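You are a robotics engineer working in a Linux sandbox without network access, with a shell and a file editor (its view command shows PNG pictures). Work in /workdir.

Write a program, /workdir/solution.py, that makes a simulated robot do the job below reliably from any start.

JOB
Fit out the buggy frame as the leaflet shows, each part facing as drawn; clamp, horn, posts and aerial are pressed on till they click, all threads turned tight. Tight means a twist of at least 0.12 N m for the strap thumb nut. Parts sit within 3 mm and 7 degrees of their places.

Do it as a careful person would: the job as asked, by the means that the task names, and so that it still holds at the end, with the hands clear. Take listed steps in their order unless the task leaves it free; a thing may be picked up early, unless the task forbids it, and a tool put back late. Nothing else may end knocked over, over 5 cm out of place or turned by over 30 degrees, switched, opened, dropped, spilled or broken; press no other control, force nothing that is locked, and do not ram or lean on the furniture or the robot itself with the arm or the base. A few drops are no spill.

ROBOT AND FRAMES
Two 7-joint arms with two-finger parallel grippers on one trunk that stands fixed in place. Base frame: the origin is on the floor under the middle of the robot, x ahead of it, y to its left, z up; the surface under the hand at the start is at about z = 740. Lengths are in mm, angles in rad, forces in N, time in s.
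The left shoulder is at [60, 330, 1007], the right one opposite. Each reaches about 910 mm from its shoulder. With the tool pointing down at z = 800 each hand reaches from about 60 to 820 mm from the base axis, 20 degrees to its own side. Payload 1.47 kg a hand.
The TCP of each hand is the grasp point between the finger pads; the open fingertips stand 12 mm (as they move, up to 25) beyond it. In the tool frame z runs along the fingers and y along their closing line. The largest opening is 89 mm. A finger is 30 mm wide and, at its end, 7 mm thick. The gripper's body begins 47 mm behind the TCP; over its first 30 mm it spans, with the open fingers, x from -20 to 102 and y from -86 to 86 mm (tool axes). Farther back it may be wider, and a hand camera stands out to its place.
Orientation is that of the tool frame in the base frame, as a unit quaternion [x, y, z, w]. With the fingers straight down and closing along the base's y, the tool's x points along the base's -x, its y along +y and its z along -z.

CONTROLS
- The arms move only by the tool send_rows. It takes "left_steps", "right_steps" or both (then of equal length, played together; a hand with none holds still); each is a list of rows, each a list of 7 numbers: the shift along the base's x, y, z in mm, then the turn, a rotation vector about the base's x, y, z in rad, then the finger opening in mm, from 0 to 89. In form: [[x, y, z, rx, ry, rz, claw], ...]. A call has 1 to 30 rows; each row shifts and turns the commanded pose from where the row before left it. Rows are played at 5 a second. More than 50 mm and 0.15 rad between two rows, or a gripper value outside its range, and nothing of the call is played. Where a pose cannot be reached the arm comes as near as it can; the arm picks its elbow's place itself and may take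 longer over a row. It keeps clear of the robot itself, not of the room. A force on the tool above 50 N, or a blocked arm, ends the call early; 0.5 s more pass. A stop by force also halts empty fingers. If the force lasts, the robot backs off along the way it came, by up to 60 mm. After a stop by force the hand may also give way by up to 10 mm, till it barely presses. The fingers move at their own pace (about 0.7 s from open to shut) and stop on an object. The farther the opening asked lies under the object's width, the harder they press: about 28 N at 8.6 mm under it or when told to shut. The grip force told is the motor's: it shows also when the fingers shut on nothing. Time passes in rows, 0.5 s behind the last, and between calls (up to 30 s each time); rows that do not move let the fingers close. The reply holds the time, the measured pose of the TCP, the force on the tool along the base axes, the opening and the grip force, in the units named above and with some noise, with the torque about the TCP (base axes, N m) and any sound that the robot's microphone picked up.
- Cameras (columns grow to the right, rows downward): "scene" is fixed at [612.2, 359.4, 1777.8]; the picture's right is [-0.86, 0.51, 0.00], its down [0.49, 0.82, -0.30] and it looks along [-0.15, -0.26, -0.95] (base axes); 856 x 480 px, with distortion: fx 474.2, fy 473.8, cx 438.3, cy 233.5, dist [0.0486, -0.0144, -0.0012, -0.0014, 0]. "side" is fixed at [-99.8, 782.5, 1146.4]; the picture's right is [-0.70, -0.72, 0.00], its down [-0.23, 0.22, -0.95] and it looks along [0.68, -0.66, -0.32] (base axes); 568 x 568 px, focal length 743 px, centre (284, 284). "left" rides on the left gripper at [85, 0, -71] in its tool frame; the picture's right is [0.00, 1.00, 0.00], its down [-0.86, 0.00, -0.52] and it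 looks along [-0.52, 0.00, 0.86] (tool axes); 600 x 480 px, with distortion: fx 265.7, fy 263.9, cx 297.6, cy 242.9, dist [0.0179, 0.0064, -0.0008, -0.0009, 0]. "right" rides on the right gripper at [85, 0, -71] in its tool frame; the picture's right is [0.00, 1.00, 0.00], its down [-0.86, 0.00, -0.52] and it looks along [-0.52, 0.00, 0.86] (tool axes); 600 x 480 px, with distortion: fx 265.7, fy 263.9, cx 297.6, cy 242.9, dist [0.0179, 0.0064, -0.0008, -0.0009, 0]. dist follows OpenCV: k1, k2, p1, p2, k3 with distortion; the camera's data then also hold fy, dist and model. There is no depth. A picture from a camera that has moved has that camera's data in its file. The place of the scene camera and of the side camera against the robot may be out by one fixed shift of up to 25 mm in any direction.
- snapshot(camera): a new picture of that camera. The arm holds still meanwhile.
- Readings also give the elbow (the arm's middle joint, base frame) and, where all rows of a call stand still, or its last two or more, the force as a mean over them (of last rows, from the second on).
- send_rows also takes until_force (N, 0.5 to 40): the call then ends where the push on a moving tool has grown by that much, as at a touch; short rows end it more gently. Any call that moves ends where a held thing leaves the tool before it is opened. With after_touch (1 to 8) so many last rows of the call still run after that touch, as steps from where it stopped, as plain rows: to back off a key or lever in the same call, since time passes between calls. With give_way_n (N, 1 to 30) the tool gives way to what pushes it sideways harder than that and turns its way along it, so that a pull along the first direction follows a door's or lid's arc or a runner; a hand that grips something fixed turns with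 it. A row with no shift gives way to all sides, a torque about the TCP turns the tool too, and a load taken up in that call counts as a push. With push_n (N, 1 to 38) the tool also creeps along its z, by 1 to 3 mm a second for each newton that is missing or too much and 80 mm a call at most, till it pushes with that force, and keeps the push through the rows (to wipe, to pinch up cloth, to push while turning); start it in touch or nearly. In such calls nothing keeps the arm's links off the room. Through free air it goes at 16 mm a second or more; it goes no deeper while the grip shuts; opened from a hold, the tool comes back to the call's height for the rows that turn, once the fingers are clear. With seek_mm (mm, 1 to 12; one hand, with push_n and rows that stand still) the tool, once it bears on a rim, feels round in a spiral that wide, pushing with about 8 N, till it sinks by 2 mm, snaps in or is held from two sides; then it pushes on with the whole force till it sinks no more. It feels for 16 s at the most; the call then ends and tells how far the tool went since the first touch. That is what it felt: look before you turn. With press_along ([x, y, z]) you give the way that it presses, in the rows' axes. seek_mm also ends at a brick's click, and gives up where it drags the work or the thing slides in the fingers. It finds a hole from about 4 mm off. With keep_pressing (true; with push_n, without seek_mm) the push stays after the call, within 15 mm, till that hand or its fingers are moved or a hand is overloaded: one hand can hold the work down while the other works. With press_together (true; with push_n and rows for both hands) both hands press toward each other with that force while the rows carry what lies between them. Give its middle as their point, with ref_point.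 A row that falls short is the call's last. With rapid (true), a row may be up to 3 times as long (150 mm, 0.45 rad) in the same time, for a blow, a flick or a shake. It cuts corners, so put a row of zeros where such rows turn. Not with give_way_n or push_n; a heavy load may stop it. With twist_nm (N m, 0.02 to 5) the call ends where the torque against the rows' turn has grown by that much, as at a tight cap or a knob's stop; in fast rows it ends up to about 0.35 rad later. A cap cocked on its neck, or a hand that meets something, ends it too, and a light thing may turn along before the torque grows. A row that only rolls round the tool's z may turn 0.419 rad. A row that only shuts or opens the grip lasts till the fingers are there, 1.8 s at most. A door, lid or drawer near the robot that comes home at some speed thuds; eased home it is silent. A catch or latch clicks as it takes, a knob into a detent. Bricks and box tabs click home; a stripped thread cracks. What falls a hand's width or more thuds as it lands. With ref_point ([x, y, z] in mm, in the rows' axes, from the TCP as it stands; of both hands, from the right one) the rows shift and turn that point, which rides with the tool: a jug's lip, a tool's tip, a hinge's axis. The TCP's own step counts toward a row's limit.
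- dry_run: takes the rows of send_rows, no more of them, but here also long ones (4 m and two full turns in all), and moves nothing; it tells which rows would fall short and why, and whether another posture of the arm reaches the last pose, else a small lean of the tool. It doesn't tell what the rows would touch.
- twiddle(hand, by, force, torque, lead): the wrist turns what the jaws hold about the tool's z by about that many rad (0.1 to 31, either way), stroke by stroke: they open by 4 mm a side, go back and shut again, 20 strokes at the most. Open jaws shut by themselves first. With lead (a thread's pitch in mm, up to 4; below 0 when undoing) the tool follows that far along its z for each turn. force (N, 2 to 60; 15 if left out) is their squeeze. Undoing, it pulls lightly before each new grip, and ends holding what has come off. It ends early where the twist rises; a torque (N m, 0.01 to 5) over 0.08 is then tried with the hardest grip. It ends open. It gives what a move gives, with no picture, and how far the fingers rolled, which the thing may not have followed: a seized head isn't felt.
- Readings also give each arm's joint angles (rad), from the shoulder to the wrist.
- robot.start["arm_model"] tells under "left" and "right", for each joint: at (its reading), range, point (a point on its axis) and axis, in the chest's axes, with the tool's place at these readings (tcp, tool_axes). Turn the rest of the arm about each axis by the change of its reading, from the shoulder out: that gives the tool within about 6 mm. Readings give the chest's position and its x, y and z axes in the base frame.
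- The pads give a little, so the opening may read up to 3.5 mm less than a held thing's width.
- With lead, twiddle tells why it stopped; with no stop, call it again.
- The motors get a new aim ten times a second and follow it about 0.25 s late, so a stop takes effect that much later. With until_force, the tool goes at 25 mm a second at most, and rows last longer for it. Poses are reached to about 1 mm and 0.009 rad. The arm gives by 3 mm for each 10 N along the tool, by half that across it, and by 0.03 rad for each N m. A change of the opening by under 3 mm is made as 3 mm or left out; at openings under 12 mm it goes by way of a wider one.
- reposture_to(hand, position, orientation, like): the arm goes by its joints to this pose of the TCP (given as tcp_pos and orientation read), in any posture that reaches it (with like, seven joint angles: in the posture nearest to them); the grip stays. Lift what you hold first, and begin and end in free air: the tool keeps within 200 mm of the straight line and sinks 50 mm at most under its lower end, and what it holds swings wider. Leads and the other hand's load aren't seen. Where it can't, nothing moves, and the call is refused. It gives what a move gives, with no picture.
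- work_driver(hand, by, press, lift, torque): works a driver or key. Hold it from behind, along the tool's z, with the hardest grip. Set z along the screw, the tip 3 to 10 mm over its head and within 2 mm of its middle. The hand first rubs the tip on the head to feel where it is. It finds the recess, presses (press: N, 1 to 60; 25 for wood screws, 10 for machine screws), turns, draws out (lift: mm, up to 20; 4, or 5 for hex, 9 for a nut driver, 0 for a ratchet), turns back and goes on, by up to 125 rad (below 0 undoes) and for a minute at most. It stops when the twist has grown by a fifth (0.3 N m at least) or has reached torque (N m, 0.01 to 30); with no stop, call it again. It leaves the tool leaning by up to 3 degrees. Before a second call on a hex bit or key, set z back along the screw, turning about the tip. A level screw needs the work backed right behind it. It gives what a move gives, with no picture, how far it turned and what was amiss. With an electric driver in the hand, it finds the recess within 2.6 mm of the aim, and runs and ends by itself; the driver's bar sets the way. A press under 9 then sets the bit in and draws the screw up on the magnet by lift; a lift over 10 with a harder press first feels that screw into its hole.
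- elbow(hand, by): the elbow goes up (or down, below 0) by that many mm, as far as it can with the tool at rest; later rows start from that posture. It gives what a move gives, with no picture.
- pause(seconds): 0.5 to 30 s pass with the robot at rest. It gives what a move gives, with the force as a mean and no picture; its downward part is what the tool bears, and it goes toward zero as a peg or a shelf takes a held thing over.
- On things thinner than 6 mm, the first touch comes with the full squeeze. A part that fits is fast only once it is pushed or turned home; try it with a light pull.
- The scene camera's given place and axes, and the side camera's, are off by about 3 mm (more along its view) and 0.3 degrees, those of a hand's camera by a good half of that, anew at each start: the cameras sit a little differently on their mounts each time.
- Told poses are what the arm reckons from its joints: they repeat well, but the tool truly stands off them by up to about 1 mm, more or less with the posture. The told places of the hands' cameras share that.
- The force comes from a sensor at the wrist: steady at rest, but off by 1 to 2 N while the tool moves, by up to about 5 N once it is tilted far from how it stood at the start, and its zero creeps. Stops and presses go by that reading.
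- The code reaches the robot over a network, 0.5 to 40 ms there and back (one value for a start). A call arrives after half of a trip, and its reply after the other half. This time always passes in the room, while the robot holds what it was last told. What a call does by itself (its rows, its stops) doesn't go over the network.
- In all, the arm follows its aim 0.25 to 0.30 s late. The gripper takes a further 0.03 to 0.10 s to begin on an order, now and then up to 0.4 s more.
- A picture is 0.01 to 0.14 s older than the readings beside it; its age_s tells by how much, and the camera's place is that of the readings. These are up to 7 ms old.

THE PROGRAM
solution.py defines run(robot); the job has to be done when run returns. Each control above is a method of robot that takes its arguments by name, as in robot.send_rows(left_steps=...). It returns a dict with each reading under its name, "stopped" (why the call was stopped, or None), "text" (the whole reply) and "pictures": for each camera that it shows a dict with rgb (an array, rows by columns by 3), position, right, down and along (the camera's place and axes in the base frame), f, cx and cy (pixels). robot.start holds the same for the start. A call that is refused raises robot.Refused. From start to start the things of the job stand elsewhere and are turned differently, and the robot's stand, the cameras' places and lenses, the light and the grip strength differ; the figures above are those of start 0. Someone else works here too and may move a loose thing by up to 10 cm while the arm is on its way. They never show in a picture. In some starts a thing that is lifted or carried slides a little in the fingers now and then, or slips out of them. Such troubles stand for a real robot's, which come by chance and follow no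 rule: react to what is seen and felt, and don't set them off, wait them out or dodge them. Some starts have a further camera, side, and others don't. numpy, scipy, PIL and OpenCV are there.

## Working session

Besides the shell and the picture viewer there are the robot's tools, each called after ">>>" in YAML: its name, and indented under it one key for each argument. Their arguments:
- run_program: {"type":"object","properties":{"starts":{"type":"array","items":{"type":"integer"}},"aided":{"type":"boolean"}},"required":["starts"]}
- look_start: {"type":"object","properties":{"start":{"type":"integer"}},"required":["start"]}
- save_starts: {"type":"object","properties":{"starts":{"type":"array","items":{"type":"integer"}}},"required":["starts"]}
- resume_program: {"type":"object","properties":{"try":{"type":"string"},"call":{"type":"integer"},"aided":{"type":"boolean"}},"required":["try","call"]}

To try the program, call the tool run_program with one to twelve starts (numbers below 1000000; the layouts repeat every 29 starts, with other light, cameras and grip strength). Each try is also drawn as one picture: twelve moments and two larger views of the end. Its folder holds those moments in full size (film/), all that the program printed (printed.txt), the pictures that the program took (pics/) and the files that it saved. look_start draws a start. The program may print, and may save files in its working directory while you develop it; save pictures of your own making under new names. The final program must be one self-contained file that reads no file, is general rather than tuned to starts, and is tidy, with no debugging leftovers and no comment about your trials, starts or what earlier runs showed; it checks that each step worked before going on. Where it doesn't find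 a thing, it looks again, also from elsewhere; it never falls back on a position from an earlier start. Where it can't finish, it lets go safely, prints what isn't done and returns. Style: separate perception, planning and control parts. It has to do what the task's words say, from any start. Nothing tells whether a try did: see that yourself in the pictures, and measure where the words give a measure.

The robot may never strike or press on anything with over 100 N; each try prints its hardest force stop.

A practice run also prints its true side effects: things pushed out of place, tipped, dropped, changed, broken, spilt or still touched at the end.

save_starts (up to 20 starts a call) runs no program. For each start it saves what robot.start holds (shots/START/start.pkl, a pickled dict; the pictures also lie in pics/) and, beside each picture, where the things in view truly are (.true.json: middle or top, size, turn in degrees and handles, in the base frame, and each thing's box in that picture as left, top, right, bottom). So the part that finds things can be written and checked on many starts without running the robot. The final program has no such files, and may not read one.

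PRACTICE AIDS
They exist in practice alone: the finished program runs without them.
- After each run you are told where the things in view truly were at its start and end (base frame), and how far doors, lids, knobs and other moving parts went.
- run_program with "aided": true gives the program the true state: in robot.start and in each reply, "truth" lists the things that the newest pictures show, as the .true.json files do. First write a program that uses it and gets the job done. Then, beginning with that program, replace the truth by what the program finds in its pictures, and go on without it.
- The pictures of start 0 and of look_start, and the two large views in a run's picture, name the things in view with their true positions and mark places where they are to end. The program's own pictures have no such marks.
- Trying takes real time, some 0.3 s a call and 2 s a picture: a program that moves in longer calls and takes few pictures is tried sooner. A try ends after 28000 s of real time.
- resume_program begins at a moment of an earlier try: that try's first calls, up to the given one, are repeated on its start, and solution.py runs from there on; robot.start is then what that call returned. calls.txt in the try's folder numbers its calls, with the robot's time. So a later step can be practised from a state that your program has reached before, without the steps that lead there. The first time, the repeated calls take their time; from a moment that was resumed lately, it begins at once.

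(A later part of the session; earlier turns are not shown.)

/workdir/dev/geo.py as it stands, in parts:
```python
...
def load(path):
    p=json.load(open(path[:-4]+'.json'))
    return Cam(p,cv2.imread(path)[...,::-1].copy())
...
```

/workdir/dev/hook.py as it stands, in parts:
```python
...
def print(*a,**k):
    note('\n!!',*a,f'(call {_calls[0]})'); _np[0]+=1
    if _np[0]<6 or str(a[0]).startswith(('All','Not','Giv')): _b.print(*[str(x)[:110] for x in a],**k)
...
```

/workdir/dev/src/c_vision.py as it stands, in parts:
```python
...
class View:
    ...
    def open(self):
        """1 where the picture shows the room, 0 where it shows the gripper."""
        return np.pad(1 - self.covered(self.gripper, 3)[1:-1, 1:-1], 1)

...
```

```bash
cd /workdir; cat dev/src/f_control.py
```

```text
# ======================================================================================
# Control
# ======================================================================================

TABLE = 740.0
TIGHT = 0.18  # N m, the twist that the thumb nuts are turned to
PITCH = 1.0   # mm, of their thread
RUN_DOWN = 27  # rad that a started nut turns at least before it bears on the strap
PRESS = 40    # N, the most that a clicking part is pushed with
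SETTLE = 8    # N, a push that a part does not yet slide in the fingers under
GIVE = 0.4    # mm that the arm gives for each N
# Where a part is tried round its seat if it does not go in at once.
SPOTS = [1.1 * np.array([i + j / 2, 0.9 * j, 0]) for i in range(-3, 4) for j in range(-3, 4)]


class Mishap(Exception):
    """A move or a check went wrong; the step can be tried anew."""


# A picture that the reckoning cannot cope with is dealt with like a mishap.
TROUBLES = (Mishap, ArithmeticError, LookupError, ValueError, cv2.error)


class Hand:
    """One arm with its gripper and camera."""

    def __init__(self, robot, side):
        self.robot, self.side = robot, side
        self.out = 1 if side == "left" else -1
        self.arm, self.camera = Arm(robot.start, side), Camera()
        self.thing = self.hold = self.width = None  # what it holds, its pose in the tool's axes, its width
        self.anchor = None                          # that pose as it was gripped, or last seen to have moved
        self.square = False                         # whether that grip is good for seating the thing
        self.parked = self.clicked = False
        self.claw = 89.0
        self.sag = 0.0                              # how much lower the tool is than the arm tells
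        self.read(robot.start)

    def read(self, reply):
        self.reply = reply
        orientation = Rotation.from_quat(reply[self.side + "_orientation"])
        self.tool = pose(reply[self.side + "_tcp_pos"] - self.sag * Z, orientation.as_matrix())
        self.angles = np.array(reply[self.side + "_joint angles"])
        self.opening = reply[self.side + "_opening"]
        self.load = reply[self.side + "_contact_force"][2]
        self.clicked |= any(sound in str(reply.get("heard")) for sound in ("snap", "click"))
        if self.thing:
            self.thing.place = self.tool @ self.hold

    def order(self, control, **arguments):
        """Uses one of the robot's controls; tells why it stopped early, if it did."""
        try:
            self.read(getattr(self.robot, control)(**arguments))
        except self.robot.Refused as refusal:
            raise Mishap(f"the robot refused: {refusal}") from refusal
        return self.reply["stopped"]

    @property
    def slipped(self):
        """Whether the fingers have shut much farther than on the thing that they should hold."""
        return self.thing is not None and self.opening < self.width - min(6, self.width / 2)

    def rows(self, tools):
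        return [[*(b[:3, 3] - a[:3, 3]), *rotvec_of(b[:3, :3] @ a[:3, :3].T), self.claw]
                for a, b in zip([self.tool] + tools, tools)]

    def can_follow(self, tools):
        """Whether the robot reckons that the arm gets through these poses."""
        rows = self.rows(tools[::-1][::len(tools) // 30 + 1][::-1])
        try:
            return "fall short" not in self.robot.dry_run(**{self.side + "_steps": rows})["text"]
        except self.robot.Refused:
            return False

    def play(self, tools, claw=None, **options):
        """Goes through poses of the tool, one for each row; tells why it stopped early, if it did."""
        self.claw = self.claw if claw is None else float(np.clip(claw, 0, 89))
        self.parked = False
        rows = self.rows(tools)
        for first in range(0, len(rows), 30):
            stopped = self.order("send_rows", **{self.side + "_steps": rows[first:first + 30]}, **options)
            if self.slipped:
                raise Mishap(f"the {self.thing.name} slipped")
            if stopped:
                return stopped
        return None

    def follow(self, tools, claw=None):
        """Goes through poses in free air and comes to rest at the last one."""
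        stopped = self.play(tools + tools[-1:], claw)
        if stopped:
            raise Mishap(f"the {self.side} hand was {stopped}")
        if np.linalg.norm(self.tool[:3, 3] - tools[-1][:3, 3]) > 6 or angle_between(self.tool, tools[-1]) > 0.06:
            note("short", tools[-1][:3, 3].round(), tools[-1][:3, 2].round(2), self.tool[:3, 3].round(), round(angle_between(self.tool, tools[-1]), 2), self.angles.round(2), brief(self.reply))  # DEV
            raise Mishap(f"the {self.side} hand fell short")

    def go(self, goal, claw=None, step=30):
        self.follow(between(self.tool, goal, step=step) or [goal], claw)

    def feel(self, goal, force, step):
        """Goes to a pose till it touches; tells whether it did."""
        return bool(self.play(between(self.tool, goal, step=step) or [goal], until_force=force))

    def hover(self, goal):
        """Goes to a pose close by, and corrects what the joints' friction leaves."""
        for _ in range(3):
            self.go(goal)
            if np.linalg.norm(self.tool[:2, 3] - goal[:2, 3]) < 0.35:
                break

    def press(self, force, depth):
        """Presses down from a touch till just after a click, with that force at most and no deeper than depth.

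        The arm gives outward under such a load, so the aim leans inward, and any drift is steered out.
        """
        start = aim = self.tool[:3, 3]
        unloaded, down = self.load, 0.17 * unit((self.arm.shoulder - start) * (1, 1, 0)) - Z
        for _ in range(16):
            last = self.clicked
            step = (3 if self.load < unloaded + 30 else 1.5) * down + (start - self.tool[:3, 3]) * (0.7, 0.7, 0)
            aim = aim + step
            if self.play([shifted(self.tool, step)] * 2):
                return
            note(f"({self.load:.0f}N {self.tool[2, 3] - start[2]:.1f}{' click' * self.clicked})", end=" ")  # DEV
            if last or self.load > unloaded + force or self.tool[2, 3] < start[2] - depth:
                break
        note("press", (self.tool[:3, 3] - start).round(1), self.reply[self.side + "_contact_force"], self.clicked)  # DEV
        self.play([shifted(self.tool, share * (self.tool[:3, 3] - aim)) for share in (0.4, 0.8, 1, 1)])

    def start_thread(self, unloaded):
        """Gives the held nut its first turn under a light push; tells by a light pull whether it has taken."""
        pushing, axis = shifted(self.tool, -2.5 * Z), self.thing.middle
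        turns = [turned(pushing, -angle * Z, axis) for angle in np.linspace(0, 2.5, 20)]
        self.play(turns + [shifted(turns[-1], 2.1 * Z)] * 2)
        note("pull", round(unloaded - self.load, 1), (self.tool[:3, 3] - pushing[:3, 3] - 2.5 * Z).round(1), end=" ")  # DEV
        for _ in range(6):
            self.play([shifted(self.tool, 1.5 * Z)] * 3)
            pull = unloaded - self.load
            note(f"({pull:.1f}N {self.tool[2, 3] - pushing[2, 3] - 2.5:.1f})", end=" ")  # DEV
            if pull > 3:
                self.play([shifted(self.tool, -(1 + GIVE * pull) * Z)] * 2)
                return True
        return False

    def grip(self, claw):
        self.play([self.tool] * 2, claw)

    def still_holds(self):
        """Shuts the fingers anew on the held thing; tells whether it is still between them."""
        self.order("send_rows", **{self.side + "_steps": [[0] * 7] * 2})
        note("still", self.opening, end=" ")  # DEV
        if self.opening < self.width - 3.5:
            self.width, self.square = self.opening + 1, False
        return self.opening > 1.5

    def look(self):
        picture = self.robot.snapshot(camera=self.side)["pictures"][self.side]
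        return View(picture, self.camera, self.tool, self.opening)

    def raise_elbow(self):
        if 0.5 < abs(self.angles[2]) < np.pi - 0.5:
            self.order("elbow", hand=self.side, by=150)


class Lookout:
    """Takes the hands about, and keeps the scene up to date with their cameras."""

    # Where the left hand looks from at first: place, yaw and lean. The right one mirrors it.
    SURVEY = [((340, 130, 980), 0, 0), ((340, 390, 980), 0.6, 0), ((540, 300, 1000), 1.57, 0),
              ((540, 50, 1000), 1.57, 0), ((590, 130, 1040), 3.14, 0.42), ((590, 400, 1040), 3.14, 0.42)]

    def __init__(self, robot):
        self.robot = robot
        self.hands = {side: Hand(robot, side) for side in ("left", "right")}
        self.scene = None

    @property
    def holder(self):
        return next((hand for hand in self.hands.values() if hand.thing), None)

    def travel(self, hand, goal, claw=None):
        for other in self.hands.values():
            if other is not hand:
                self.park(other)
        self.move(hand, goal, claw)

    def route(self, hand, goal, claw=None):
        """The best way to a pose, and whether the arm can follow it."""
        if self.scene is None:
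            winding = hand.arm.winding(hand.tool, hand.angles, goal, hand.arm.solve(goal[None])[0][0])
            return between(hand.tool, goal, winding) or [goal], True
        load = few_points(hand.thing.kind.shape, hand.hold, 150) if hand.thing else None
        openings = [hand.opening] if claw is None or abs(claw - hand.opening) < 3 else [hand.opening, claw]
        choices = ways(hand.arm, hand.tool, hand.angles, goal, openings, load, Terrain(self.scene, hand.thing))
        best = next(choices)
        good = next(filter(hand.can_follow, itertools.chain([best], itertools.islice(choices, 14))), None)
        note(*["route", good is not None] * (good is not best), end=" " * (good is not best))  # DEV
        return good or best, good is not None

    def unwind(self, hand):
        """Takes a hand high up before its shoulder, and the arm into its usual posture."""
        x, y, _ = hand.tool[:3, 3]
        high = tool_pose((np.clip(x, 380, 480), hand.out * max(hand.out * y, 80), 1020), lean_and_yaw(hand.tool)[1])
        hand.play(self.route(hand, high)[0])
        if hand.tool[2, 3] > 900:
            with contextlib.suppress(Mishap):
                hand.order("reposture_to", hand=hand.side, position=list(high[:3, 3]),
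                           orientation=list(Rotation.from_matrix(high[:3, :3]).as_quat()),
                           like=list(hand.arm.solve(high[None])[0][0]))
        note("unwound", hand.angles.round(2), brief(hand.reply))  # DEV

    def move(self, hand, goal, claw=None):
        hand.raise_elbow()
        tools, good = self.route(hand, goal, claw)
        if not good or (abs(hand.angles[2]) > 1.4 and not hand.thing):
            self.unwind(hand)
            tools, _ = self.route(hand, goal, claw)
        try:
            hand.follow(tools, claw)
        except Mishap:
            if not hand.slipped:
                hand.arm.barred.append(goal)
            raise

    def park(self, hand):
        if not hand.parked:
            yaw = hand.out * np.clip(hand.out * lean_and_yaw(hand.tool)[1], 0.7, 3.0)
            self.move(hand, tool_pose(PARK * (1, hand.out, 1), yaw))
            hand.parked = True

    def survey(self):
        """Looks the table over with both hands and finds the things on it; again, from elsewhere, if need be."""
        views = []
        for aside in (0, 40, 80):
            for hand in self.hands.values():
                own = []
                for (x, y, z), yaw, lean in self.SURVEY:
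                    self.travel(hand, tool_pose((x, (y + aside) * hand.out, z), yaw * hand.out, -lean * Y), 89)
                    own.append(hand.look())
                hand.camera.calibrate(own)
                views += own
            self.scene = Scene(views, TABLE)
            self.scene.take_stock(views)
            if self.scene.named("frame"):
                return
        raise Mishap("the frame is not found")

    def look_at(self, point, distance, earlier=()):
        """A view of a point, if a hand can get one; a hand that holds something keeps the turn."""
        hands = [self.holder] if self.holder else self.hands.values()
        for farther in (0, 60):
            hand, tool = vantage(hands, Terrain(self.scene, hands[0].thing if self.holder else None), point,
                                 distance + farther, [view.eye for view in earlier])
            if hand:
                self.travel(hand, tool, None if hand.thing else 89)
                return [hand.look()]
        return []

    def look_twice(self, point):
        """Two close views of a point, from different sides."""
        views = self.look_at(point, 170)
        return views + self.look_at(point, 170, views)

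    def sightings(self, name):
        """What may be a missing thing: at and round where it was lost, then round the frame, the faint ones last."""
        scene = self.scene
        middle = np.r_[scene.named("frame")[0].middle[:2], scene.level]
        lost = [np.r_[place[:2], scene.level] for place in scene.lost.get(name, [])]
        points = [middle + (x, y, 0) for x in (-220, -30, 160) for y in (-350, -120, 110, 340)]
        points.sort(key=lambda point: np.linalg.norm(point - (lost or [middle])[-1]))
        region = ROUGH.grown(scene.top, 24) * ROUGH.around(middle, 540) * (scene.unknown < scene.level + 60)
        region *= np.abs(ROUGH.centres[..., 1] - middle[1]) < 470
        for place in lost:
            if sum(np.linalg.norm(place - other) < 15 for other in lost) > 2:
                region *= 1 - ROUGH.around(place, 25)
        haunts, scene.haunts = scene.haunts, []
        for thing, place in itertools.product(haunts, lost[-1:]):
            if thing.name == name and (region * ROUGH.around(place, 25))[ROUGH.index(thing.middle)]:
                yield thing
        views, faint = [], []
        for point, clear in [(point, 0.35) for point in 3 * lost[-1:]] + [(point, 0.5) for point in points]:
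            views = views[-2:] + self.look_at(point, 250, views[-2:])
            if views:
                scene.review(views[-1], point)
                for thing in scene.spot([name], views[-1:], region * ROUGH.around(point, 220), 0.35, usual=False):
                    if thing.score > clear:
                        region *= 1 - ROUGH.around(thing.middle, 12)
                        yield thing
                    else:
                        faint.append(thing)
        for thing in sorted(faint, key=lambda thing: -thing.score):
            if region[ROUGH.index(thing.middle)]:
                region *= 1 - ROUGH.around(thing.middle, 20)
                yield thing

    def hunt(self, name):
        """Finds a missing thing: the first sighting that close views bear out, or else the likeliest one."""
        studied = []
        for thing in self.sightings(name):
            note("hunted", name, thing.middle.round(), round(thing.score, 2))  # DEV
            self.scene.things.append(thing)
< truncated lines 304-453 >
... goal[:3, 3]) * (1, 0, 1)
                hand.thing, hand.hold = thing, pose(off) @ inverse(leg.grip)
                hand.width, hand.square = leg.width if leg.square else hand.opening + 1, leg.square
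                if not leg.square:  # the fingers have drawn it to their middle
                    hand.hold[1, 3] -= carry(hand.hold, thing.kind.shape.middle)[1]
                hand.anchor = hand.hold
                return hand, unloaded
            hand.grip(wide)
        note("missed by", (hand.tool[:3, 3] - goal[:3, 3]).round(1))  # DEV
        self.shunned.append(goal)
        self.scene.forget(thing)
        hand.go(hand.tool @ pose(-60 * Z))
        raise Mishap(f"the fingers missed the {thing.name}")

    def pick(self, thing, leg):
        """Grips a thing, lifts it and measures how it is held."""
        hand, unloaded = self.grasp(thing, leg)
        gripping = hand.tool
        hand.go(shifted(gripping, 16 * Z), step=6)
        note(f"weight {unloaded - hand.load:.1f}", end=" ")  # DEV
        if unloaded - hand.load > thing.kind.weight + 2:
            self.shunned.append(gripping)
            hand.go(gripping, step=6)
            self.let_go(hand)
            self.check_frame(hand.look(), thing.middle, 3)
            raise Mishap(f"something else comes up with the {thing.name}")
        hand.go(shifted(gripping, 45 * Z))
        self.check_hold(hand, hand.look())

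    def let_go(self, hand):
        """Opens a little till the thing is at rest, then as far as there is room, and backs off."""
        room = Terrain(self.scene, hand.thing).room(hand.tool, hand.width)
        hand.thing = None
        hand.play([hand.tool] * 6, hand.width + 3)
        if room > RELEASE:
            hand.grip(hand.width + room)
        hand.play([hand.tool @ pose(-back * Z) for back in (5, 15, 35, 60, 60)])

    def put(self, hand, target):
        """Sets the held thing down on the table."""
        self.travel(hand, shifted(target, 30 * Z) @ inverse(hand.hold))
        view = hand.look()
        self.scene.review(view, hand.thing.middle, hand.thing)
        self.check_hold(hand, view)
        goal = target @ inverse(hand.hold)
        if not hand.feel(shifted(goal, 6 * Z), 5, 4):
            hand.feel(shifted(goal, -2 * Z), 3, 1)
        note("put", (hand.tool[:3, 3] - goal[:3, 3]).round(1))  # DEV
        self.let_go(hand)

    def put_aside(self, hand, target):
        """Sets the held thing down on the table, and looks how it came to rest."""
        thing = hand.thing
        self.put(hand, target)
        self.scene.forget(thing)
        views = self.look_twice(thing.middle)
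        for found in self.scene.find([thing.name], views, ROUGH.around(thing.middle, 50), 0.55, usual=False):
            self.scene.refit(found, views)
            self.scene.lost[thing.name].pop()
            note("rests", round(found.score, 2), found.place[2, :3].round(2), true_places(self, found))  # DEV


class Job(Handler):
    """Fits the parts one after the other."""

    def aim(self, hand, step, variant, play):
        """Measures the frame and the held thing in one view; gives the tool's pose that seats the thing."""
        view = hand.look()
        if not self.check_frame(view, self.scene.seat(step)[:3, 3], play) and play > 1:
            self.find_frame()
            raise Mishap("the frame is not where it was")
        self.check_hold(hand, view)
        if play > 1:
            self.check_height(hand, step.seat[:3, 3])
        return self.scene.seat(step) @ variant @ inverse(hand.hold)

    def align(self, hand, step, variant):
        """Brings the held thing right over its seat; gives the tool's pose that seats it."""
        self.travel(hand, shifted(self.scene.seat(step) @ variant, (step.entry + 25) * Z) @ inverse(hand.hold))
        goal = self.aim(hand, step, variant, 3)
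        for _ in range(3):
            hand.go(shifted(goal, (step.entry + 4) * Z))
            goal = self.aim(hand, step, variant, 0.5)
            if np.linalg.norm(hand.tool[:2, 3] - goal[:2, 3]) < 0.8 and angle_between(hand.tool, goal) < 0.02:
                break
        return goal

    @staticmethod
    def probe(hand, step, goal):
        """Lowers the held thing at its seat, and then round it, till it sinks in; tells whether it did."""
        sunk = {None: 3, "click": 0.65 * step.entry, "thread": step.entry - 0.7}[step.fastening]
        spots = np.array(SPOTS) @ turn(Z * lean_and_yaw(goal)[1]).T
        least, best = np.inf, np.zeros(3)
        for _ in range(13):
            number = np.argmin(np.linalg.norm(spots - best, axis=1) + 0.5 * np.linalg.norm(spots, axis=1))
            spot, spots = spots[number], np.delete(spots, number, 0)
            hand.hover(shifted(goal, spot + (step.entry + 3) * Z))
            note("over", (hand.tool[:2, 3] - goal[:2, 3]).round(1), end=" ")  # DEV
            hand.feel(shifted(goal, spot - 8 * Z), 3.5, 1.5)
            if sunk < hand.tool[2, 3] - goal[2, 3] < step.entry - 0.5:  # it is partly in, and may only rub
                note("rubs", round(hand.tool[2, 3] - goal[2, 3], 1), end=" ")  # DEV
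                hand.feel(shifted(hand.tool, -8 * Z), 4, 1.5)
            height = hand.tool[2, 3] - goal[2, 3]
            note("down", (hand.tool[:3, 3] - goal[:3, 3]).round(1))  # DEV
            if height < sunk or hand.clicked:
                return True
            if height > step.entry + 2.2:  # it meets the rim too early, so it has slid down in the fingers
                hand.hold = inverse(hand.tool) @ shifted(hand.thing.place, (step.entry - height - 1) * Z)
                hand.anchor = hand.hold
                break
            if height < least - 0.6:
                least, best = height, spot
            hand.go(shifted(hand.tool, (step.entry + 3 - height) * Z), step=6)
        return False

    def lower(self, hand, step, variant):
        """Lowers the held thing into its seat; gives the tool's pose that would have it home."""
        for _ in range(2):
            if step.fastening == "thread":  # the wrist needs room for the nut's first turn
                wrist = hand.arm.solve((self.scene.seat(step) @ variant @ inverse(hand.hold))[None])[0][0, 6]
                variant = variant @ flat_pose(0, 0, 0, max(wrist - 0.2, 0))
            goal = self.align(hand, step, variant)
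            unloaded = hand.load
            if self.probe(hand, step, goal) and (step.fastening != "thread" or hand.start_thread(unloaded)):
                return goal
            hand.go(shifted(hand.tool, 15 * Z), step=6)
        hand.square = False
        self.shunned.append(goal)
        raise Mishap(f"the {step.name} does not go into its seat")

    def tighten(self, hand, step):
        """Turns the nut in the fingers down its stud; tells whether it went all the way and is tight."""
        nut, rolled = hand.thing, 0.0
        hand.thing, hand.claw = None, hand.width + 8
        for _ in range(5):
            stopped = hand.order("twiddle", hand=hand.side, by=31, force=15, torque=TIGHT, lead=PITCH)
            note("twiddled", (hand.tool[:3, 3] - self.scene.seat(step)[:3, 3]).round(1), brief(hand.reply))  # DEV
            rolled += hand.reply["fingers rolled"]
            if "torque" in str(stopped) and rolled > RUN_DOWN:
                hand.thing = nut
                self.let_go(hand)
                return True
            self.check_frame(hand.look(), nut.middle, 2)
            nut.place = self.scene.seat(step)
            hand.feel(tool_pose(nut.place[:3, 3] + (fingertip(hand.width) + 2.2) * Z,
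                                lean_and_yaw(hand.tool)[1]), 4, 1.5)
        for _ in range(4):  # it binds: take it off again
            stopped = hand.order("twiddle", hand=hand.side, by=-31, force=15, torque=2 * TIGHT, lead=-PITCH)
            note("undone", (hand.tool[:3, 3] - self.scene.seat(step)[:3, 3]).round(1), hand.opening, brief(hand.reply))  # DEV
            if hand.opening < hand.width + 2:
                hand.thing, hand.claw, hand.square = nut, 0, False
                hand.go(shifted(hand.tool, 30 * Z), step=6)
                break
        return False

    def press_crown(self, hand, step):
        """Presses a part home with the tips of the shut fingers."""
        tool = over_crown(hand.arm, hand.angles, carry(self.scene.seat(step), step.crown))
        self.travel(hand, shifted(tool, 35 * Z), 0)
        hand.hover(shifted(tool, (step.entry + 3) * Z))
        hand.feel(shifted(tool, -3 * Z), 3, 1.5)
        note("on crown", (hand.tool[:3, 3] - tool[:3, 3]).round(1))  # DEV
        hand.press(PRESS, 6)
        hand.play([shifted(hand.tool, rise * Z) for rise in (10, 25, 40)])
        hand.grip(60)

    def confirm(self, views, thing, step, height=0.0):
        """Measures a thing that was let go on its seat, so high over it; tells whether it sits right.

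        A part that is yet to be pressed home may lean; a tall one is measured less closely against the frame.
        """
        self.check_frame(views[0], thing.middle, 3)
        seat = shifted(self.scene.seat(step), height * Z)
        most_off, most_lean = 3.3 if step.name in STAYS else 2.2, 0.2 if step.crown else 0.08
        for least in (0.5, 0.0):
            thing.place = seat
            seen = self.scene.refit(thing, views)
            off, lean, twist = thing.misfit(seat)
            note_fit("seated", Fit(thing.place, thing.score * seen), seat, thing.middle); note(true_places(self, thing))  # DEV
            if seen and thing.score > least and off < most_off and twist < 0.075 and lean < most_lean:
                return True
            if least:
                views = views + self.look_at(thing.middle, 170, views)
        if not seen:
            self.lose(thing, views)
        return False

    def seat(self, hand, target, step):
        """Sets the held thing into its seat and makes it fast."""
        thing, hand.clicked = hand.thing, False
        goal = self.lower(hand, step, inverse(self.scene.seat(step)) @ target)
        if step.fastening == "thread":
            done = self.tighten(hand, step)
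        elif step.crown:
            hand.press(SETTLE, step.entry)
            height = np.clip(hand.tool[2, 3] - goal[2, 3], 1, 3)
            self.let_go(hand)
            if not hand.clicked and self.confirm([hand.look()], thing, step, height):
                self.press_crown(hand, step)
            done = hand.clicked
        elif step.fastening == "click":
            hand.press(PRESS, 9)
            if not hand.clicked:  # it may only stand on the pin, and would fall
                hand.square = False
                self.shunned.append(goal)
                hand.go(shifted(hand.tool, 15 * Z), step=6)
                raise Mishap(f"the {thing.name} does not click")
            self.let_go(hand)
            done = True
        else:
            self.let_go(hand)
            done = self.confirm([hand.look()], thing, step)
        thing.seated = done
        if step.fastening:
            if done:
                thing.place = self.scene.seat(step)
            self.check_frame(hand.look(), thing.middle, 3)
            note(true_places(self, thing))  # DEV
        if not done:
            raise Mishap(f"the {thing.name} is not home")

    def advance(self, step):
        """Takes a step's part one leg on its way."""
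        if self.holder:
            leg = self.plan(self.holder.thing, step)
        else:
            if all(thing.seated for thing in self.scene.named(step.name)):
                self.hunt(step.name)
            thing = min((thing for thing in self.scene.named(step.name) if not thing.seated),
                        key=lambda thing: np.linalg.norm(thing.middle - self.scene.seat(step)[:3, 3]))
            leg = self.approach(thing, step)
            self.scene.haunts = [Thing(thing.name, place) for place in (thing.place, self.scene.seat(step))]
            self.pick(thing, leg)
        if leg.last:
            self.seat(self.holder, leg.target, step)
        else:
            self.put_aside(self.holder, leg.target)

    def fitted(self, step):
        """The thing that is in a step's seat, if there is one."""
        return next((thing for thing in self.scene.named(step.name)
                     if thing.seated and thing.misfit(self.scene.seat(step))[0] < 10), None)

    def recover(self, step, mishap):
        """Tells of a mishap, and gives up a thing that has left the fingers with it."""
        print(f"{step.name}: {mishap}")
        note(*[__import__("traceback").format_exc()] * (not isinstance(mishap, Mishap)), end="")  # DEV
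        if (hand := self.holder) and not hand.still_holds():
            self.scene.forget(hand.thing)
            hand.thing = None

    def fit(self, step):
        """Takes a step's part to its seat, anew after each mishap."""
        self.shunned = []
        for hand in self.hands.values():
            hand.arm.barred = []
        for _ in range(18):
            try:
                self.advance(step)
            except TROUBLES as mishap:
                self.recover(step, mishap)
            if self.fitted(step):
                return
        raise Mishap(f"the {step.name} could not be fitted")

    def recheck(self, step):
        """Sees to it that a part which stands loosely in its slot has stayed upright, or fits it anew."""
        for _ in range(4):
            try:
                thing = self.fitted(step)
                views = self.look_at(thing.middle, 170)
                if not views or self.confirm(views, thing, step):
                    return
                thing.seated = False
                raise Mishap(f"the {thing.name} leans")
            except TROUBLES as mishap:
                self.recover(step, mishap)
            if not self.fitted(step):
                self.fit(step)
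        raise Mishap(f"the {step.name} does not stay upright")

    def withdraw(self):
        """Puts down what is still held, and takes both hands clear."""
        for _ in range(3):
            try:
                if hand := self.holder:
                    leg = Planner(self.hands, self.scene, hand.thing, grips="skew").plan()
                    if leg and hand.still_holds():
                        self.put(hand, leg.target)
                    hand.thing = None
                for hand in self.hands.values():
                    self.park(hand)
                return
            except TROUBLES as mishap:
                print(f"withdrawing: {mishap}")


def run(robot):
    job = Job(robot)
    tasks = [(job.fit, step) for step in STEPS] + [(job.recheck, step) for step in STEPS if step.name in STAYS]
    try:
        job.survey()
        while tasks:
            task, step = tasks[0]
            task(step)
            tasks.pop(0)
    except TROUBLES as mishap:
        print(f"Giving up: {mishap}.")
    job.withdraw()
    undone = dict.fromkeys(step.name for _, step in tasks)
    print(f"Not done: {', '.join(undone)}." if undone else "All parts are fitted.")
```

```bash
cd /workdir; cat dev/t_loose.py; cat dev/t_loose2.py; cat dev/t_loose3.py; cat dev/ed.py; cat dev/build.sh; cat dev/sum.sh
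```

```text
from lib import *
def errs(name,place,truth):
    th=Thing(name,place); T=[t for t in truth if t['name']==TRUE.get(name)]
    if not T: return None
    t=min(T,key=lambda t:np.linalg.norm(th.middle-t['centre']))
    tilt=np.degrees(np.arccos(np.clip(place[2,2],-1,1)))
    if name=='motor': tilt=abs(tilt-90); yaw=np.degrees(np.arctan2(place[1,2],place[0,2]))
    else: yaw=np.degrees(yaw_of(place))
    dy=(t['yaw']-yaw+45)%90-45
    return np.r_[t['centre']-th.middle,t['tilt']-tilt,dy*(name not in('nut','post')),t['tilt']]
names=['055_start223','055_start225','055_start229','055_start231','055_start232','059_start211','059_start217','059_start224','059_start227','059_start228','059_start230','062_start237','062_start243','062_start249','062_start252','062_start254']
if __name__=='__main__':
  k=int(sys.argv[1]); out=[]
  for name in names[k::2]:
    D=Run(name)
    for n,l in enumerate(D.looks[:-1]):
        if not l['before']['things'] or not l['truth']: continue
        try:
            sc,th=D.scene(n,'before'); sa,_=D.scene(n,'after')
        except Exception: continue
        if th:
            if th.name=='aerial': continue
            v=D.view(n); sa,ta=D.scene(n,'after')
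            if ta is None: continue
            others=sa.bodies(ta); pads=carry(v.tool,(fingertip(v.opening)-6)*Z); sh=th.kind.shape
            old=fit_held(Thing(th.name,th.place),v,pads,others); r=dict(run=name,n=n,kind='held',name=th.name,w=v.opening,old=(old.share,errs(th.name,old.place,l['truth'])))
            for key,fr in (('loose',(2.5,.8,2.5,.012,.15,.015)),('yaw',(1.5,.8,.5,.05,.1,.12))):
                f=old
                for _ in range(2): f=fit_pose(sh,f.place,[v],fr,[v.gripper+others],v.tool[:3,:3],carry(inverse(f.place),pads),8)
                r[key]=(f.share,errs(th.name,f.place,l['truth']),np.degrees(angle_between(f.place,old.place)),np.linalg.norm(Thing(th.name,f.place).middle-Thing(th.name,old.place).middle))
            out.append(r)
        elif len(sc.things)==len(sa.things):
            for a,b in zip(sc.things,sa.things):
                if a.name==b.name and a.score!=b.score and a.name!='aerial':
                    v=D.view(n); others=sa.bodies(b); old=judged(b,[v],others,LYING,True); f=old
                    for _ in range(2): f=judged(f,[v],others,LEANING,True)
                    seated=any(s.name==b.name and b.misfit(sa.seat(s))[0]<8 for s in STEPS if s.name!='horn' or sa.named('servo'))
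                    out.append(dict(run=name,n=n,kind='seated' if seated else 'lying',name=b.name,old=(old.score,errs(b.name,old.place,l['truth'])),loose=(f.score,errs(b.name,f.place,l['truth']),np.degrees(angle_between(f.place,old.place)),np.linalg.norm(f.middle-old.middle))))
    pickle.dump(out,open(f'/workdir/out/loose{k}.pkl','wb')); print(name,len(out),flush=True)
from lib import *
R=sum((pickle.load(open(f'/workdir/out/loose{k}.pkl','rb')) for k in (0,1)),[])
R=[r for r in R if r['old'][1] is not None]
print(len(R))
for kind in ('seated','lying'):
  print('=====',kind)
  for name in KINDS:
    E=[r for r in R if r['kind']==kind and r['name']==name]
    if not E: continue
    flat=[r for r in E if abs(r['old'][1][3])<2.5]; bent=[r for r in E if abs(r['old'][1][3])>=4]
    g=lambda L:np.sort([r['loose'][0]-r['old'][0] for r in L]).round(2)
    fl=[r for r in flat if r['loose'][0]-r['old'][0]>.08 and r['loose'][2]>4.5]
    print(f'{name:10s} flat n{len(flat)} flagged {len(fl)} | bent',[(int(r['old'][1][3]),round(r['loose'][0]-r['old'][0],2),round(r['loose'][2])) for r in bent][:9].__repr__().replace('np.float64',''))
from lib import *
R=sum((pickle.load(open(f'/workdir/out/loose{k}.pkl','rb')) for k in (0,1)),[])
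R=[r for r in R if r['old'][1] is not None]
for kind in ('seated','lying'):
  print(kind); 
  E=[r for r in R if r['kind']==kind and r['name']=='motor']
  print(' '.join(f"[{r['run'][-3:]} z{r['old'][1][2]:.1f} {r['old'][0]:.2f}>{r['loose'][0]:.2f} {r['loose'][2]:.0f}d]" for r in sorted(E,key=lambda r:r['old'][0]-r['loose'][0])[:10]),len(E))
print('held')
def bad(e,name): return np.hypot(np.linalg.norm(e[:2]),0.25*np.hypot(e[3]*(name!='motor' and e[5]<60),e[4]*(e[5]<40 or name=='motor')))
for name in KINDS:
    E=[r for r in R if r['kind']=='held' and r['name']==name and r['old'][0]>.1 and np.linalg.norm(r['old'][1][:3])<10 and abs(r['old'][1][3])<25 or (name=='motor'==r['name'] and r['kind']=='held')]
    if not E: continue
    s=f'{name:10s} n{len(E):3d} err {np.median([bad(r["old"][1],name) for r in E]):.1f} >2.5: {sum(bad(r["old"][1],name)>2.5 for r in E):2d}'
    for key in ('loose','yaw'):
      for gain in (.1,.2):
        F=[r for r in E if r[key][0]-r['old'][0]>gain]; d=np.array([bad(r[key][1],name)-bad(r['old'][1],name) for r in F])
        s+=f' | {key}{gain} n{len(F):2d} +{(d<-.7).sum():2d} -{(d>.7).sum():2d}'
    print(s)
M='dev/src/b_models.py'; S='dev/src/d_search.py'; P='dev/src/e_planning.py'; C='dev/src/f_control.py'; V='dev/src/c_vision.py'; G='dev/src/a_geometry.py'
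def sub(p,a,b,n=1):
    s=open(p).read(); assert s.count(a)>=1,(p,a); assert n==0 or s.count(a)==1,('many',a); open(p,'w').write(s.replace(a,b))
def span(p,a,b,new):
    s=open(p).read(); assert s.count(a)==1,(s.count(a),a); i=s.index(a); j=s.index(b,i+1); open(p,'w').write(s[:i]+new+s[j:])
# build.sh            -> final program (lines marked "# DEV" are left out)
# build.sh dev [RESUME [ONLY]] -> with the hook
cd /workdir
if [ -z "$1" ]; then cat dev/src/*.py | grep -v '# DEV$' > solution.py
else cat dev/src/*.py > solution.py
  R=None; [ -n "$2" ] && [ "$2" != "-" ] && R="'/workdir/runs/$2.pkl'"
  printf '\n\nRESUME=%s\nONLY=%s\n' "$R" "${3:-None}" >> solution.py; cat dev/hook.py >> solution.py; [ -n "$EXTRA" ] && cat dev/$EXTRA >> solution.py
fi
python3 -c "import ast;ast.parse(open('/workdir/solution.py').read())"; wc -l solution.py
# sum.sh RUN: mishaps of each start, short
for d in /workdir/runs/$1_start*; do echo "=== ${d##*start}"; grep -a '^!!\|^DROPPED\|passed its limit' $d/log.txt | sed -E 's/.*passed its limit at ([0-9]+).*/FORCE \1/; s/ \(call [0-9]+\)//; s/^!! //; s/[a-z ]+: the //; s/ +/ /g' | grep -av 'moved in the\|slipped' | cut -c1-60 | uniq -c | sed -E 's/^ +1 //; s/^ +//' | tr '\n' '|'; echo; done
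```

```bash
cd /workdir; sed -n 300,456p dev/src/f_control.py
```

```text
        studied = []
        for thing in self.sightings(name):
            note("hunted", name, thing.middle.round(), round(thing.score, 2))  # DEV
            self.scene.things.append(thing)
            try:
                views = self.look_twice(thing.middle)
                studied += [thing] if views and self.scene.refit(thing, views) else []
            finally:
                self.scene.things.remove(thing)
            if not self.scene.top[ROUGH.index(thing.middle)]:  # the floor beyond the table's edge looks dark, too
                thing.score *= 0.6
            note("studied", thing in studied, round(thing.score, 2), true_places(self, thing))  # DEV
            if thing in studied and thing.score > 0.52:
                break
        if not studied:
            self.scene.lost[name] = self.scene.lost.get(name, [])[-1:]  # no place stays ruled out
            raise Mishap(f"the {name} is not found")
        self.scene.add([max(studied, key=lambda thing: thing.score)])

    def study(self, thing):
        """Fits a thing that may lean to two close views."""
        views = self.look_twice(thing.middle)
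        before = thing.place  # DEV
        if views and not self.scene.refit(thing, views):
            self.lose(thing, views)
        note_fit("studied", Fit(thing.place, thing.score), before, thing.middle); note(true_places(self, thing))  # DEV

    def lose(self, thing, views):
        """Gives up a thing's place, and looks for it in the views round there."""
        self.scene.forget(thing)
        self.scene.find([thing.name], views, ROUGH.around(thing.middle, 130), 0.6)
        raise Mishap(f"the {thing.name} is not where it was")

    def check_frame(self, view, near, play):
        """Brings the frame's pose up to date from a close view; tells whether that shows it."""
        frame = self.scene.named("frame")[0]
        fit = fit_pose(frame.kind.shape, frame.place, [view], play * np.array([1, 1, 0.2, 0.001, 0.001, 0.006]),
                       [view.gripper + self.scene.bodies(frame)], pivot=carry(inverse(frame.place), near),
                       reach=int(3 + 4 * play))
        note_fit("frame", fit, frame.place, near)  # DEV
        if fit.share > 0.3:
            self.scene.move_frame(fit.place)
        return fit.share > 0.3

    def find_frame(self):
        """Looks for the frame from high above."""
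        frame = self.scene.named("frame")[0]
        found = search("frame", frame.kind.rests, self.look_at(frame.middle, 300), ROUGH.around(frame.middle, 170),
                       np.full(ROUGH.size, self.scene.level), [], 4)
        if found and found[0].score > 0.3:
            note_fit("found frame", Fit(found[0].place, found[0].score), frame.place, frame.middle)  # DEV
            self.scene.move_frame(found[0].place)

    def check_height(self, hand, point):
        """Corrects an arm's told height by the height at which its camera has just seen a point of the frame."""
        frame = self.scene.named("frame")[0]
        error = 0.6 * (carry(frame.place, point)[2] - point[2] - self.scene.level)
        error = np.clip(hand.sag + error, -3, 3) - hand.sag
        hand.sag += error
        hand.read(hand.reply)
        self.scene.move_frame(shifted(frame.place, -error * Z))
        note(f"sag {hand.sag:.1f}", end=" ")  # DEV

    def check_hold(self, hand, view):
        """Measures how the held thing lies in the fingers, in which it may have slid down or tipped."""
        thing, pads = hand.thing, (fingertip(hand.opening) - 6) * Z
        fit = fit_held(Thing(thing.name, hand.tool @ hand.anchor), view, carry(hand.tool, pads),
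                       self.scene.bodies(thing))
        note_fit("held", Fit(inverse(hand.tool) @ fit.place, fit.share), hand.hold, pads)  # DEV
        hold = inverse(hand.tool) @ fit.place
        tipped = angle_between(hold, hand.hold) > 0.2
        slid = np.linalg.norm(carry(hold @ inverse(hand.hold), pads) - pads) > 2.8
        if fit.share > 0.3:
            hand.hold, thing.place = hold, fit.place
            hand.anchor = hold if tipped or slid else hand.anchor
        note(true_places(self, thing))  # DEV
        if hand.square and (tipped or fit.share < 0.15):
            hand.square = False
            raise Mishap(f"the {thing.name} is no longer square in the fingers")
        if fit.share > 0.3 and (tipped or slid):
            raise Mishap(f"the {thing.name} moved in the fingers")


class Handler(Lookout):
    """Picks things up and puts them down."""

    def __init__(self, robot):
        super().__init__(robot)
        self.shunned = []  # poses of the tool that went wrong with the present part

    def plan(self, thing, step):
        """The next leg for a thing, lying or held."""
        for grips in ("square", "skew", "cramped")[bool(self.holder and not self.holder.square):]:
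            if leg := Planner(self.hands, self.scene, thing, step, self.shunned, grips).plan():
                return leg
        if not self.holder:
            self.drag(thing)
        raise Mishap(f"there is no way to take the {thing.name} to its seat from where it was")

    def drag(self, thing):
        """Draws a hemmed-in thing into the open with the tips of the shut fingers, to be looked for anew."""
        try:
            if way := thing.score > 0.48 and way_out(self.hands.values(), self.scene, thing):
                hand, tool, shift = way
                note("drag", hand.side, tool[:3, 3].round(), shift.round())  # DEV
                self.travel(hand, shifted(tool, 50 * Z), 0)
                hand.go(shifted(tool, 8 * Z))
                if hand.feel(shifted(tool, -6 * Z), 3, 1.5):
                    hand.play(between(hand.tool, shifted(hand.tool, shift), step=4), push_n=5)
                    thing.place = shifted(thing.place, shift)
                note("dragged", hand.tool[:3, 3].round(), brief(hand.reply))  # DEV
                hand.go(shifted(hand.tool, 50 * Z), step=12)
        finally:
            self.scene.forget(thing)

    def approach(self, thing, step):
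        """Brings a hand over the thing and measures where that lies; gives the leg to go with it."""
        if self.scene.unsettled(thing):
            self.study(thing)
        leg = self.plan(thing, step)
        for _ in range(4):
            hand, before = self.hands[leg.side], thing.place
            over, terrain = leg.source @ leg.grip @ pose(-60 * Z), Terrain(self.scene, thing)
            claws = np.minimum(leg.width + np.array([34, 24, PLAY, 6]), 89)
            self.travel(hand, over, next((c for c in claws if terrain.gaps(over[None], c) > 4), claws[-1]))
            view = hand.look()
            self.scene.review(view, thing.middle, thing)
            if not self.scene.refit(thing, [view]):
                self.lose(thing, [view])
            note_fit("lying", Fit(thing.place, thing.score), before, thing.middle); note(true_places(self, thing))  # DEV
            leg.source = thing.place @ inverse(before) @ leg.source
            if (np.linalg.norm(thing.place[:3, 3] - before[:3, 3]) < 12 and angle_between(thing.place, before) < 0.2
                    and Terrain(self.scene, thing).room(leg.source @ leg.grip, leg.width)):
                return leg
            leg = self.plan(thing, step)
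        self.scene.forget(thing)
        raise Mishap(f"no grip on the {thing.name} holds good")

    def grasp(self, thing, leg):
        """Goes down to a thing and grips it; gives the hand, and the load that it felt while empty."""
        hand, goal = self.hands[leg.side], leg.source @ leg.grip
        note(f"== {thing.name}: {leg.side} w{leg.width:.1f} last {leg.last} square {leg.square} cost {leg.cost:.1f} t={hand.reply['clock']}", [round(np.degrees(np.arccos(np.clip(-(p @ leg.grip)[2, 2], -1, 1)))) for p in (leg.source, leg.target)], end=" ")  # DEV
        wide = leg.width + Terrain(self.scene, thing).room(goal, leg.width)
        hand.go(goal @ pose(-45 * Z), wide)
        unloaded = hand.load
        touched = hand.feel(goal, 4, 4)
        if np.linalg.norm(hand.tool[:3, 3] - goal[:3, 3]) < 3:
            if touched:
                hand.go(shifted(hand.tool, 0.8 * Z))
            hand.grip(0)
            note("grip", hand.opening, touched)  # DEV
            least = leg.width - min(4, leg.width / 2) if leg.square else 2
            if least < hand.opening < leg.width + 2.5:
                off = carry(inverse(hand.tool), goal[:3, 3]) * (1, 0, 1)
                hand.thing, hand.hold = thing, pose(off) @ inverse(leg.grip)
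                hand.width, hand.square = leg.width if leg.square else hand.opening + 1, leg.square
                if not leg.square:  # the fingers have drawn it to their middle
```

```bash
cd /workdir/dev; cat > t_loose4.py <<'E'
from lib import *
R=sum((pickle.load(open(f'/workdir/out/loose{k}.pkl','rb')) for k in (0,1)),[])
R=[r for r in R if r['old'][1] is not None]
np.set_printoptions(precision=1,suppress=True,linewidth=200)
for kind in ('seated','lying'):
  print(kind,sum(r['kind']==kind for r in R))
  for r in R:
    if r['kind']==kind and r['loose'][0]-r['old'][0]>.13 and r['loose'][2]>5:
        print('  ',r['run'][-3:],r['n'],r['name'],f"{r['old'][0]:.2f}>{r['loose'][0]:.2f} {r['loose'][2]:.0f}d",r['old'][1],r['loose'][1])
print('held',sum(r['kind']=='held' for r in R))
for r in R:
    if r['kind']!='held': continue
    c=[(r[k][0],k) for k in ('yaw','loose') if r[k][0]>r['old'][0]+.2 and r[k][2]>4]
    if c:
        k=max(c)[1]; print('  ',r['run'][-3:],r['n'],r['name'],k,f"{r['old'][0]:.2f}>{r[k][0]:.2f} {r[k][2]:.0f}d",r['old'][1],r[k][1])
E
python3 t_loose4.py
```

```text
seated 312
   243 32 motor 0.64>0.86 12d [ 0.  -2.2  2.8 11.9 -1.4 12. ] [ 0.5  0.1 -0.8  0.5  0.5 12. ]
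   243 111 clamp 0.57>0.77 5d [ 0.6  0.1  0.9 -0.7 -0.   7. ] [ 2.2  0.3  1.7 -2.9  1.6  7. ]
   243 187 clamp 0.52>0.68 8d [1.  0.2 0.8 0.9 1.  8. ] [ 2.8  2.4  1.3 -5.8  2.5  8. ]
   252 35 controller 0.51>0.65 7d [ 0.3  5.7 -0.4 -0.1 -2.3  0. ] [ 0.7  6.7  2.6 -6.3 -0.7  0. ]
lying 605
   232 50 pack 0.59>0.80 18d [ 1.3 -2.6  5.3 16.   0.5 16. ] [-0.9 -1.  -0.4 -1.8  0.2 16. ]
   232 132 tall stay 0.70>0.88 5d [-1.6 -0.6 -0.5  0.   8.9 90. ] [-5.1 -0.2  1.7 -4.9 10.6 90. ]
   232 147 tall stay 0.71>0.90 6d [-1.6 -0.6 -0.5  0.   8.8 90. ] [-4.7 -0.2  0.8 -5.8 10.2 90. ]
   232 167 tall stay 0.69>0.88 5d [-1.2 -0.7 -0.5  0.   8.8 90. ] [-4.8 -0.3  1.7 -4.9 10.4 90. ]
   232 172 tall stay 0.70>0.89 6d [-1.3 -0.6 -0.5  0.   8.9 90. ] [-4.4 -0.4  0.6 -6.1  9.4 90. ]
   232 182 tall stay 0.71>0.89 6d [-1.1 -0.5 -0.5  0.   8.8 90. ] [-4.2 -0.3  0.8 -5.8 10.  90. ]
   232 192 tall stay 0.71>0.88 5d [-1.4 -0.7 -0.5  0.   8.8 90. ] [-4.8 -0.3  1.3 -5.2 10.3 90. ]
   227 186 tall stay 0.75>0.90 9d [ -1.8  -1.7  -0.4   2.7 -30.3  70. ] [ -1.    0.1   0.1   2.5 -24.2  70. ]
   230 105 brace 0.55>0.82 15d [   2.1   -0.3    0.3 -130.6    1.5    0. ] [   2.4    1.1   -0.  -145.4    3.6    0. ]
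   243 28 motor 0.47>0.77 11d [-3.  -0.5  2.9 10.   3.  10. ] [-1.2 -0.1  0.1 -0.7 -0.2 10. ]
   225 56 motor 0.36>0.49 8d [-0.7  0.6 -0.  -0.  -0.   0. ] [-0.5  1.9 -4.  -7.8  0.   0. ]
   211 243 tall stay 0.67>0.97 12d [  1.2  -9.    4.4  -3.  -34.5  82. ] [-0.6 -1.8  0.9 -1.2 40.1 82. ]
   211 268 tall stay 0.80>0.93 6d [ 0.7 -1.5  2.4  4.5  1.2 95. ] [-1.1 -1.2  1.1 -1.4 -0.1 95. ]
   237 116 horn 0.59>0.77 12d [-0.7 -0.9  0.3 -0.6  3.4 23. ] [ 1.3  2.1  2.4 -0.1  1.6 23. ]
held 1159
   223 101 clamp loose 0.50>0.98 4d [  1.8   1.1  -2.1   5.3  -0.8 112. ] [  0.3  -0.    1.6   0.8  -1.4 112. ]
   243 29 motor loose 0.50>0.87 7d [-3.9  0.3  2.9  7.   0.8 10. ] [-1.4  0.7  0.  -0.5  0.7 10. ]
   243 30 motor loose 0.49>0.87 8d [ 0.3 -3.2  3.4  6.3  1.1  7. ] [ 0.2 -0.3  0.4 -0.2  0.5  7. ]
   243 31 motor loose 0.42>0.82 8d [ 0.3 -3.2  2.6  7.4  0.4  8. ] [ 0.4 -0.2 -0.5 -0.3  0.6  8. ]
   252 77 horn yaw 0.46>0.67 4d [-0.3  0.3 -0.3  1.9  1.3  2. ] [-0.1 -0.5  0.9 -2.4  0.8  2. ]
   225 39 controller loose 0.65>0.97 5d [-0.4 -0.3 -0.3 -1.2 -0.2 90. ] [ 1.3 -0.2  1.2 -6.2 -0.  90. ]
   224 96 horn yaw 0.36>0.99 10d [-0.6 -5.6  1.6 -0.3 17.7 90. ] [-0.9 -1.5  0.9  2.3 15.3 90. ]
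   224 106 horn yaw 0.38>0.70 6d [-0.1  0.  -0.7  1.7  5.   2. ] [-0.2 -0.4 -0.8 -1.3 -0.8  2. ]
   224 107 horn yaw 0.39>0.84 9d [-0.1  0.1  0.8  1.7  6.   2. ] [-1.  -0.6 -0.6 -4.3 -0.4  2. ]
   224 108 horn yaw 0.41>0.83 8d [ 0.4  0.2 -0.5  0.3  6.1  1. ] [-0.6 -0.4 -1.1 -3.9 -0.4  1. ]
   224 109 horn yaw 0.41>0.90 8d [-0.7  0.1  0.2  0.6  5.8  1. ] [-0.8 -0.5  0.6 -3.3 -0.1  1. ]
   224 167 brace yaw 0.65>0.88 5d [ 0.6 -0.5  0.4  5.5 -0.1  9. ] [ 0.5  0.2 -0.5  0.3  0.2  9. ]
   224 168 brace loose 0.65>0.98 6d [ 0.8 -1.   1.1  4.6  0.4  5. ] [ 0.6 -0.3  0.1 -1.4  0.5  5. ]
   237 112 horn loose 0.52>0.91 9d [-1.3 -0.2  0.1  0.2  8.8 90. ] [-4.5 -0.8  3.7 -8.3  9.1 90. ]
   237 118 horn yaw 0.30>0.67 6d [ 2.3 -0.9 -0.9  4.7  7.9  5. ] [ 2.1 -0.1 -0.7  4.2  2.2  5. ]
   237 119 horn yaw 0.19>0.60 6d [ 1.7 -0.7 -0.9  4.   7.3  5. ] [ 1.8  0.2 -1.   2.2  1.3  5. ]
   237 120 horn yaw 0.46>0.91 8d [-0.1  1.   2.   2.8  5.8  5. ] [-1.8 -0.2  2.9  0.4  0.8  5. ]
   254 57 horn yaw 0.52>0.78 7d [ 2.7 -6.1  1.6  5.5 11.7  6. ] [ 2.1 -6.8  2.1  0.3 15.9  6. ]
```

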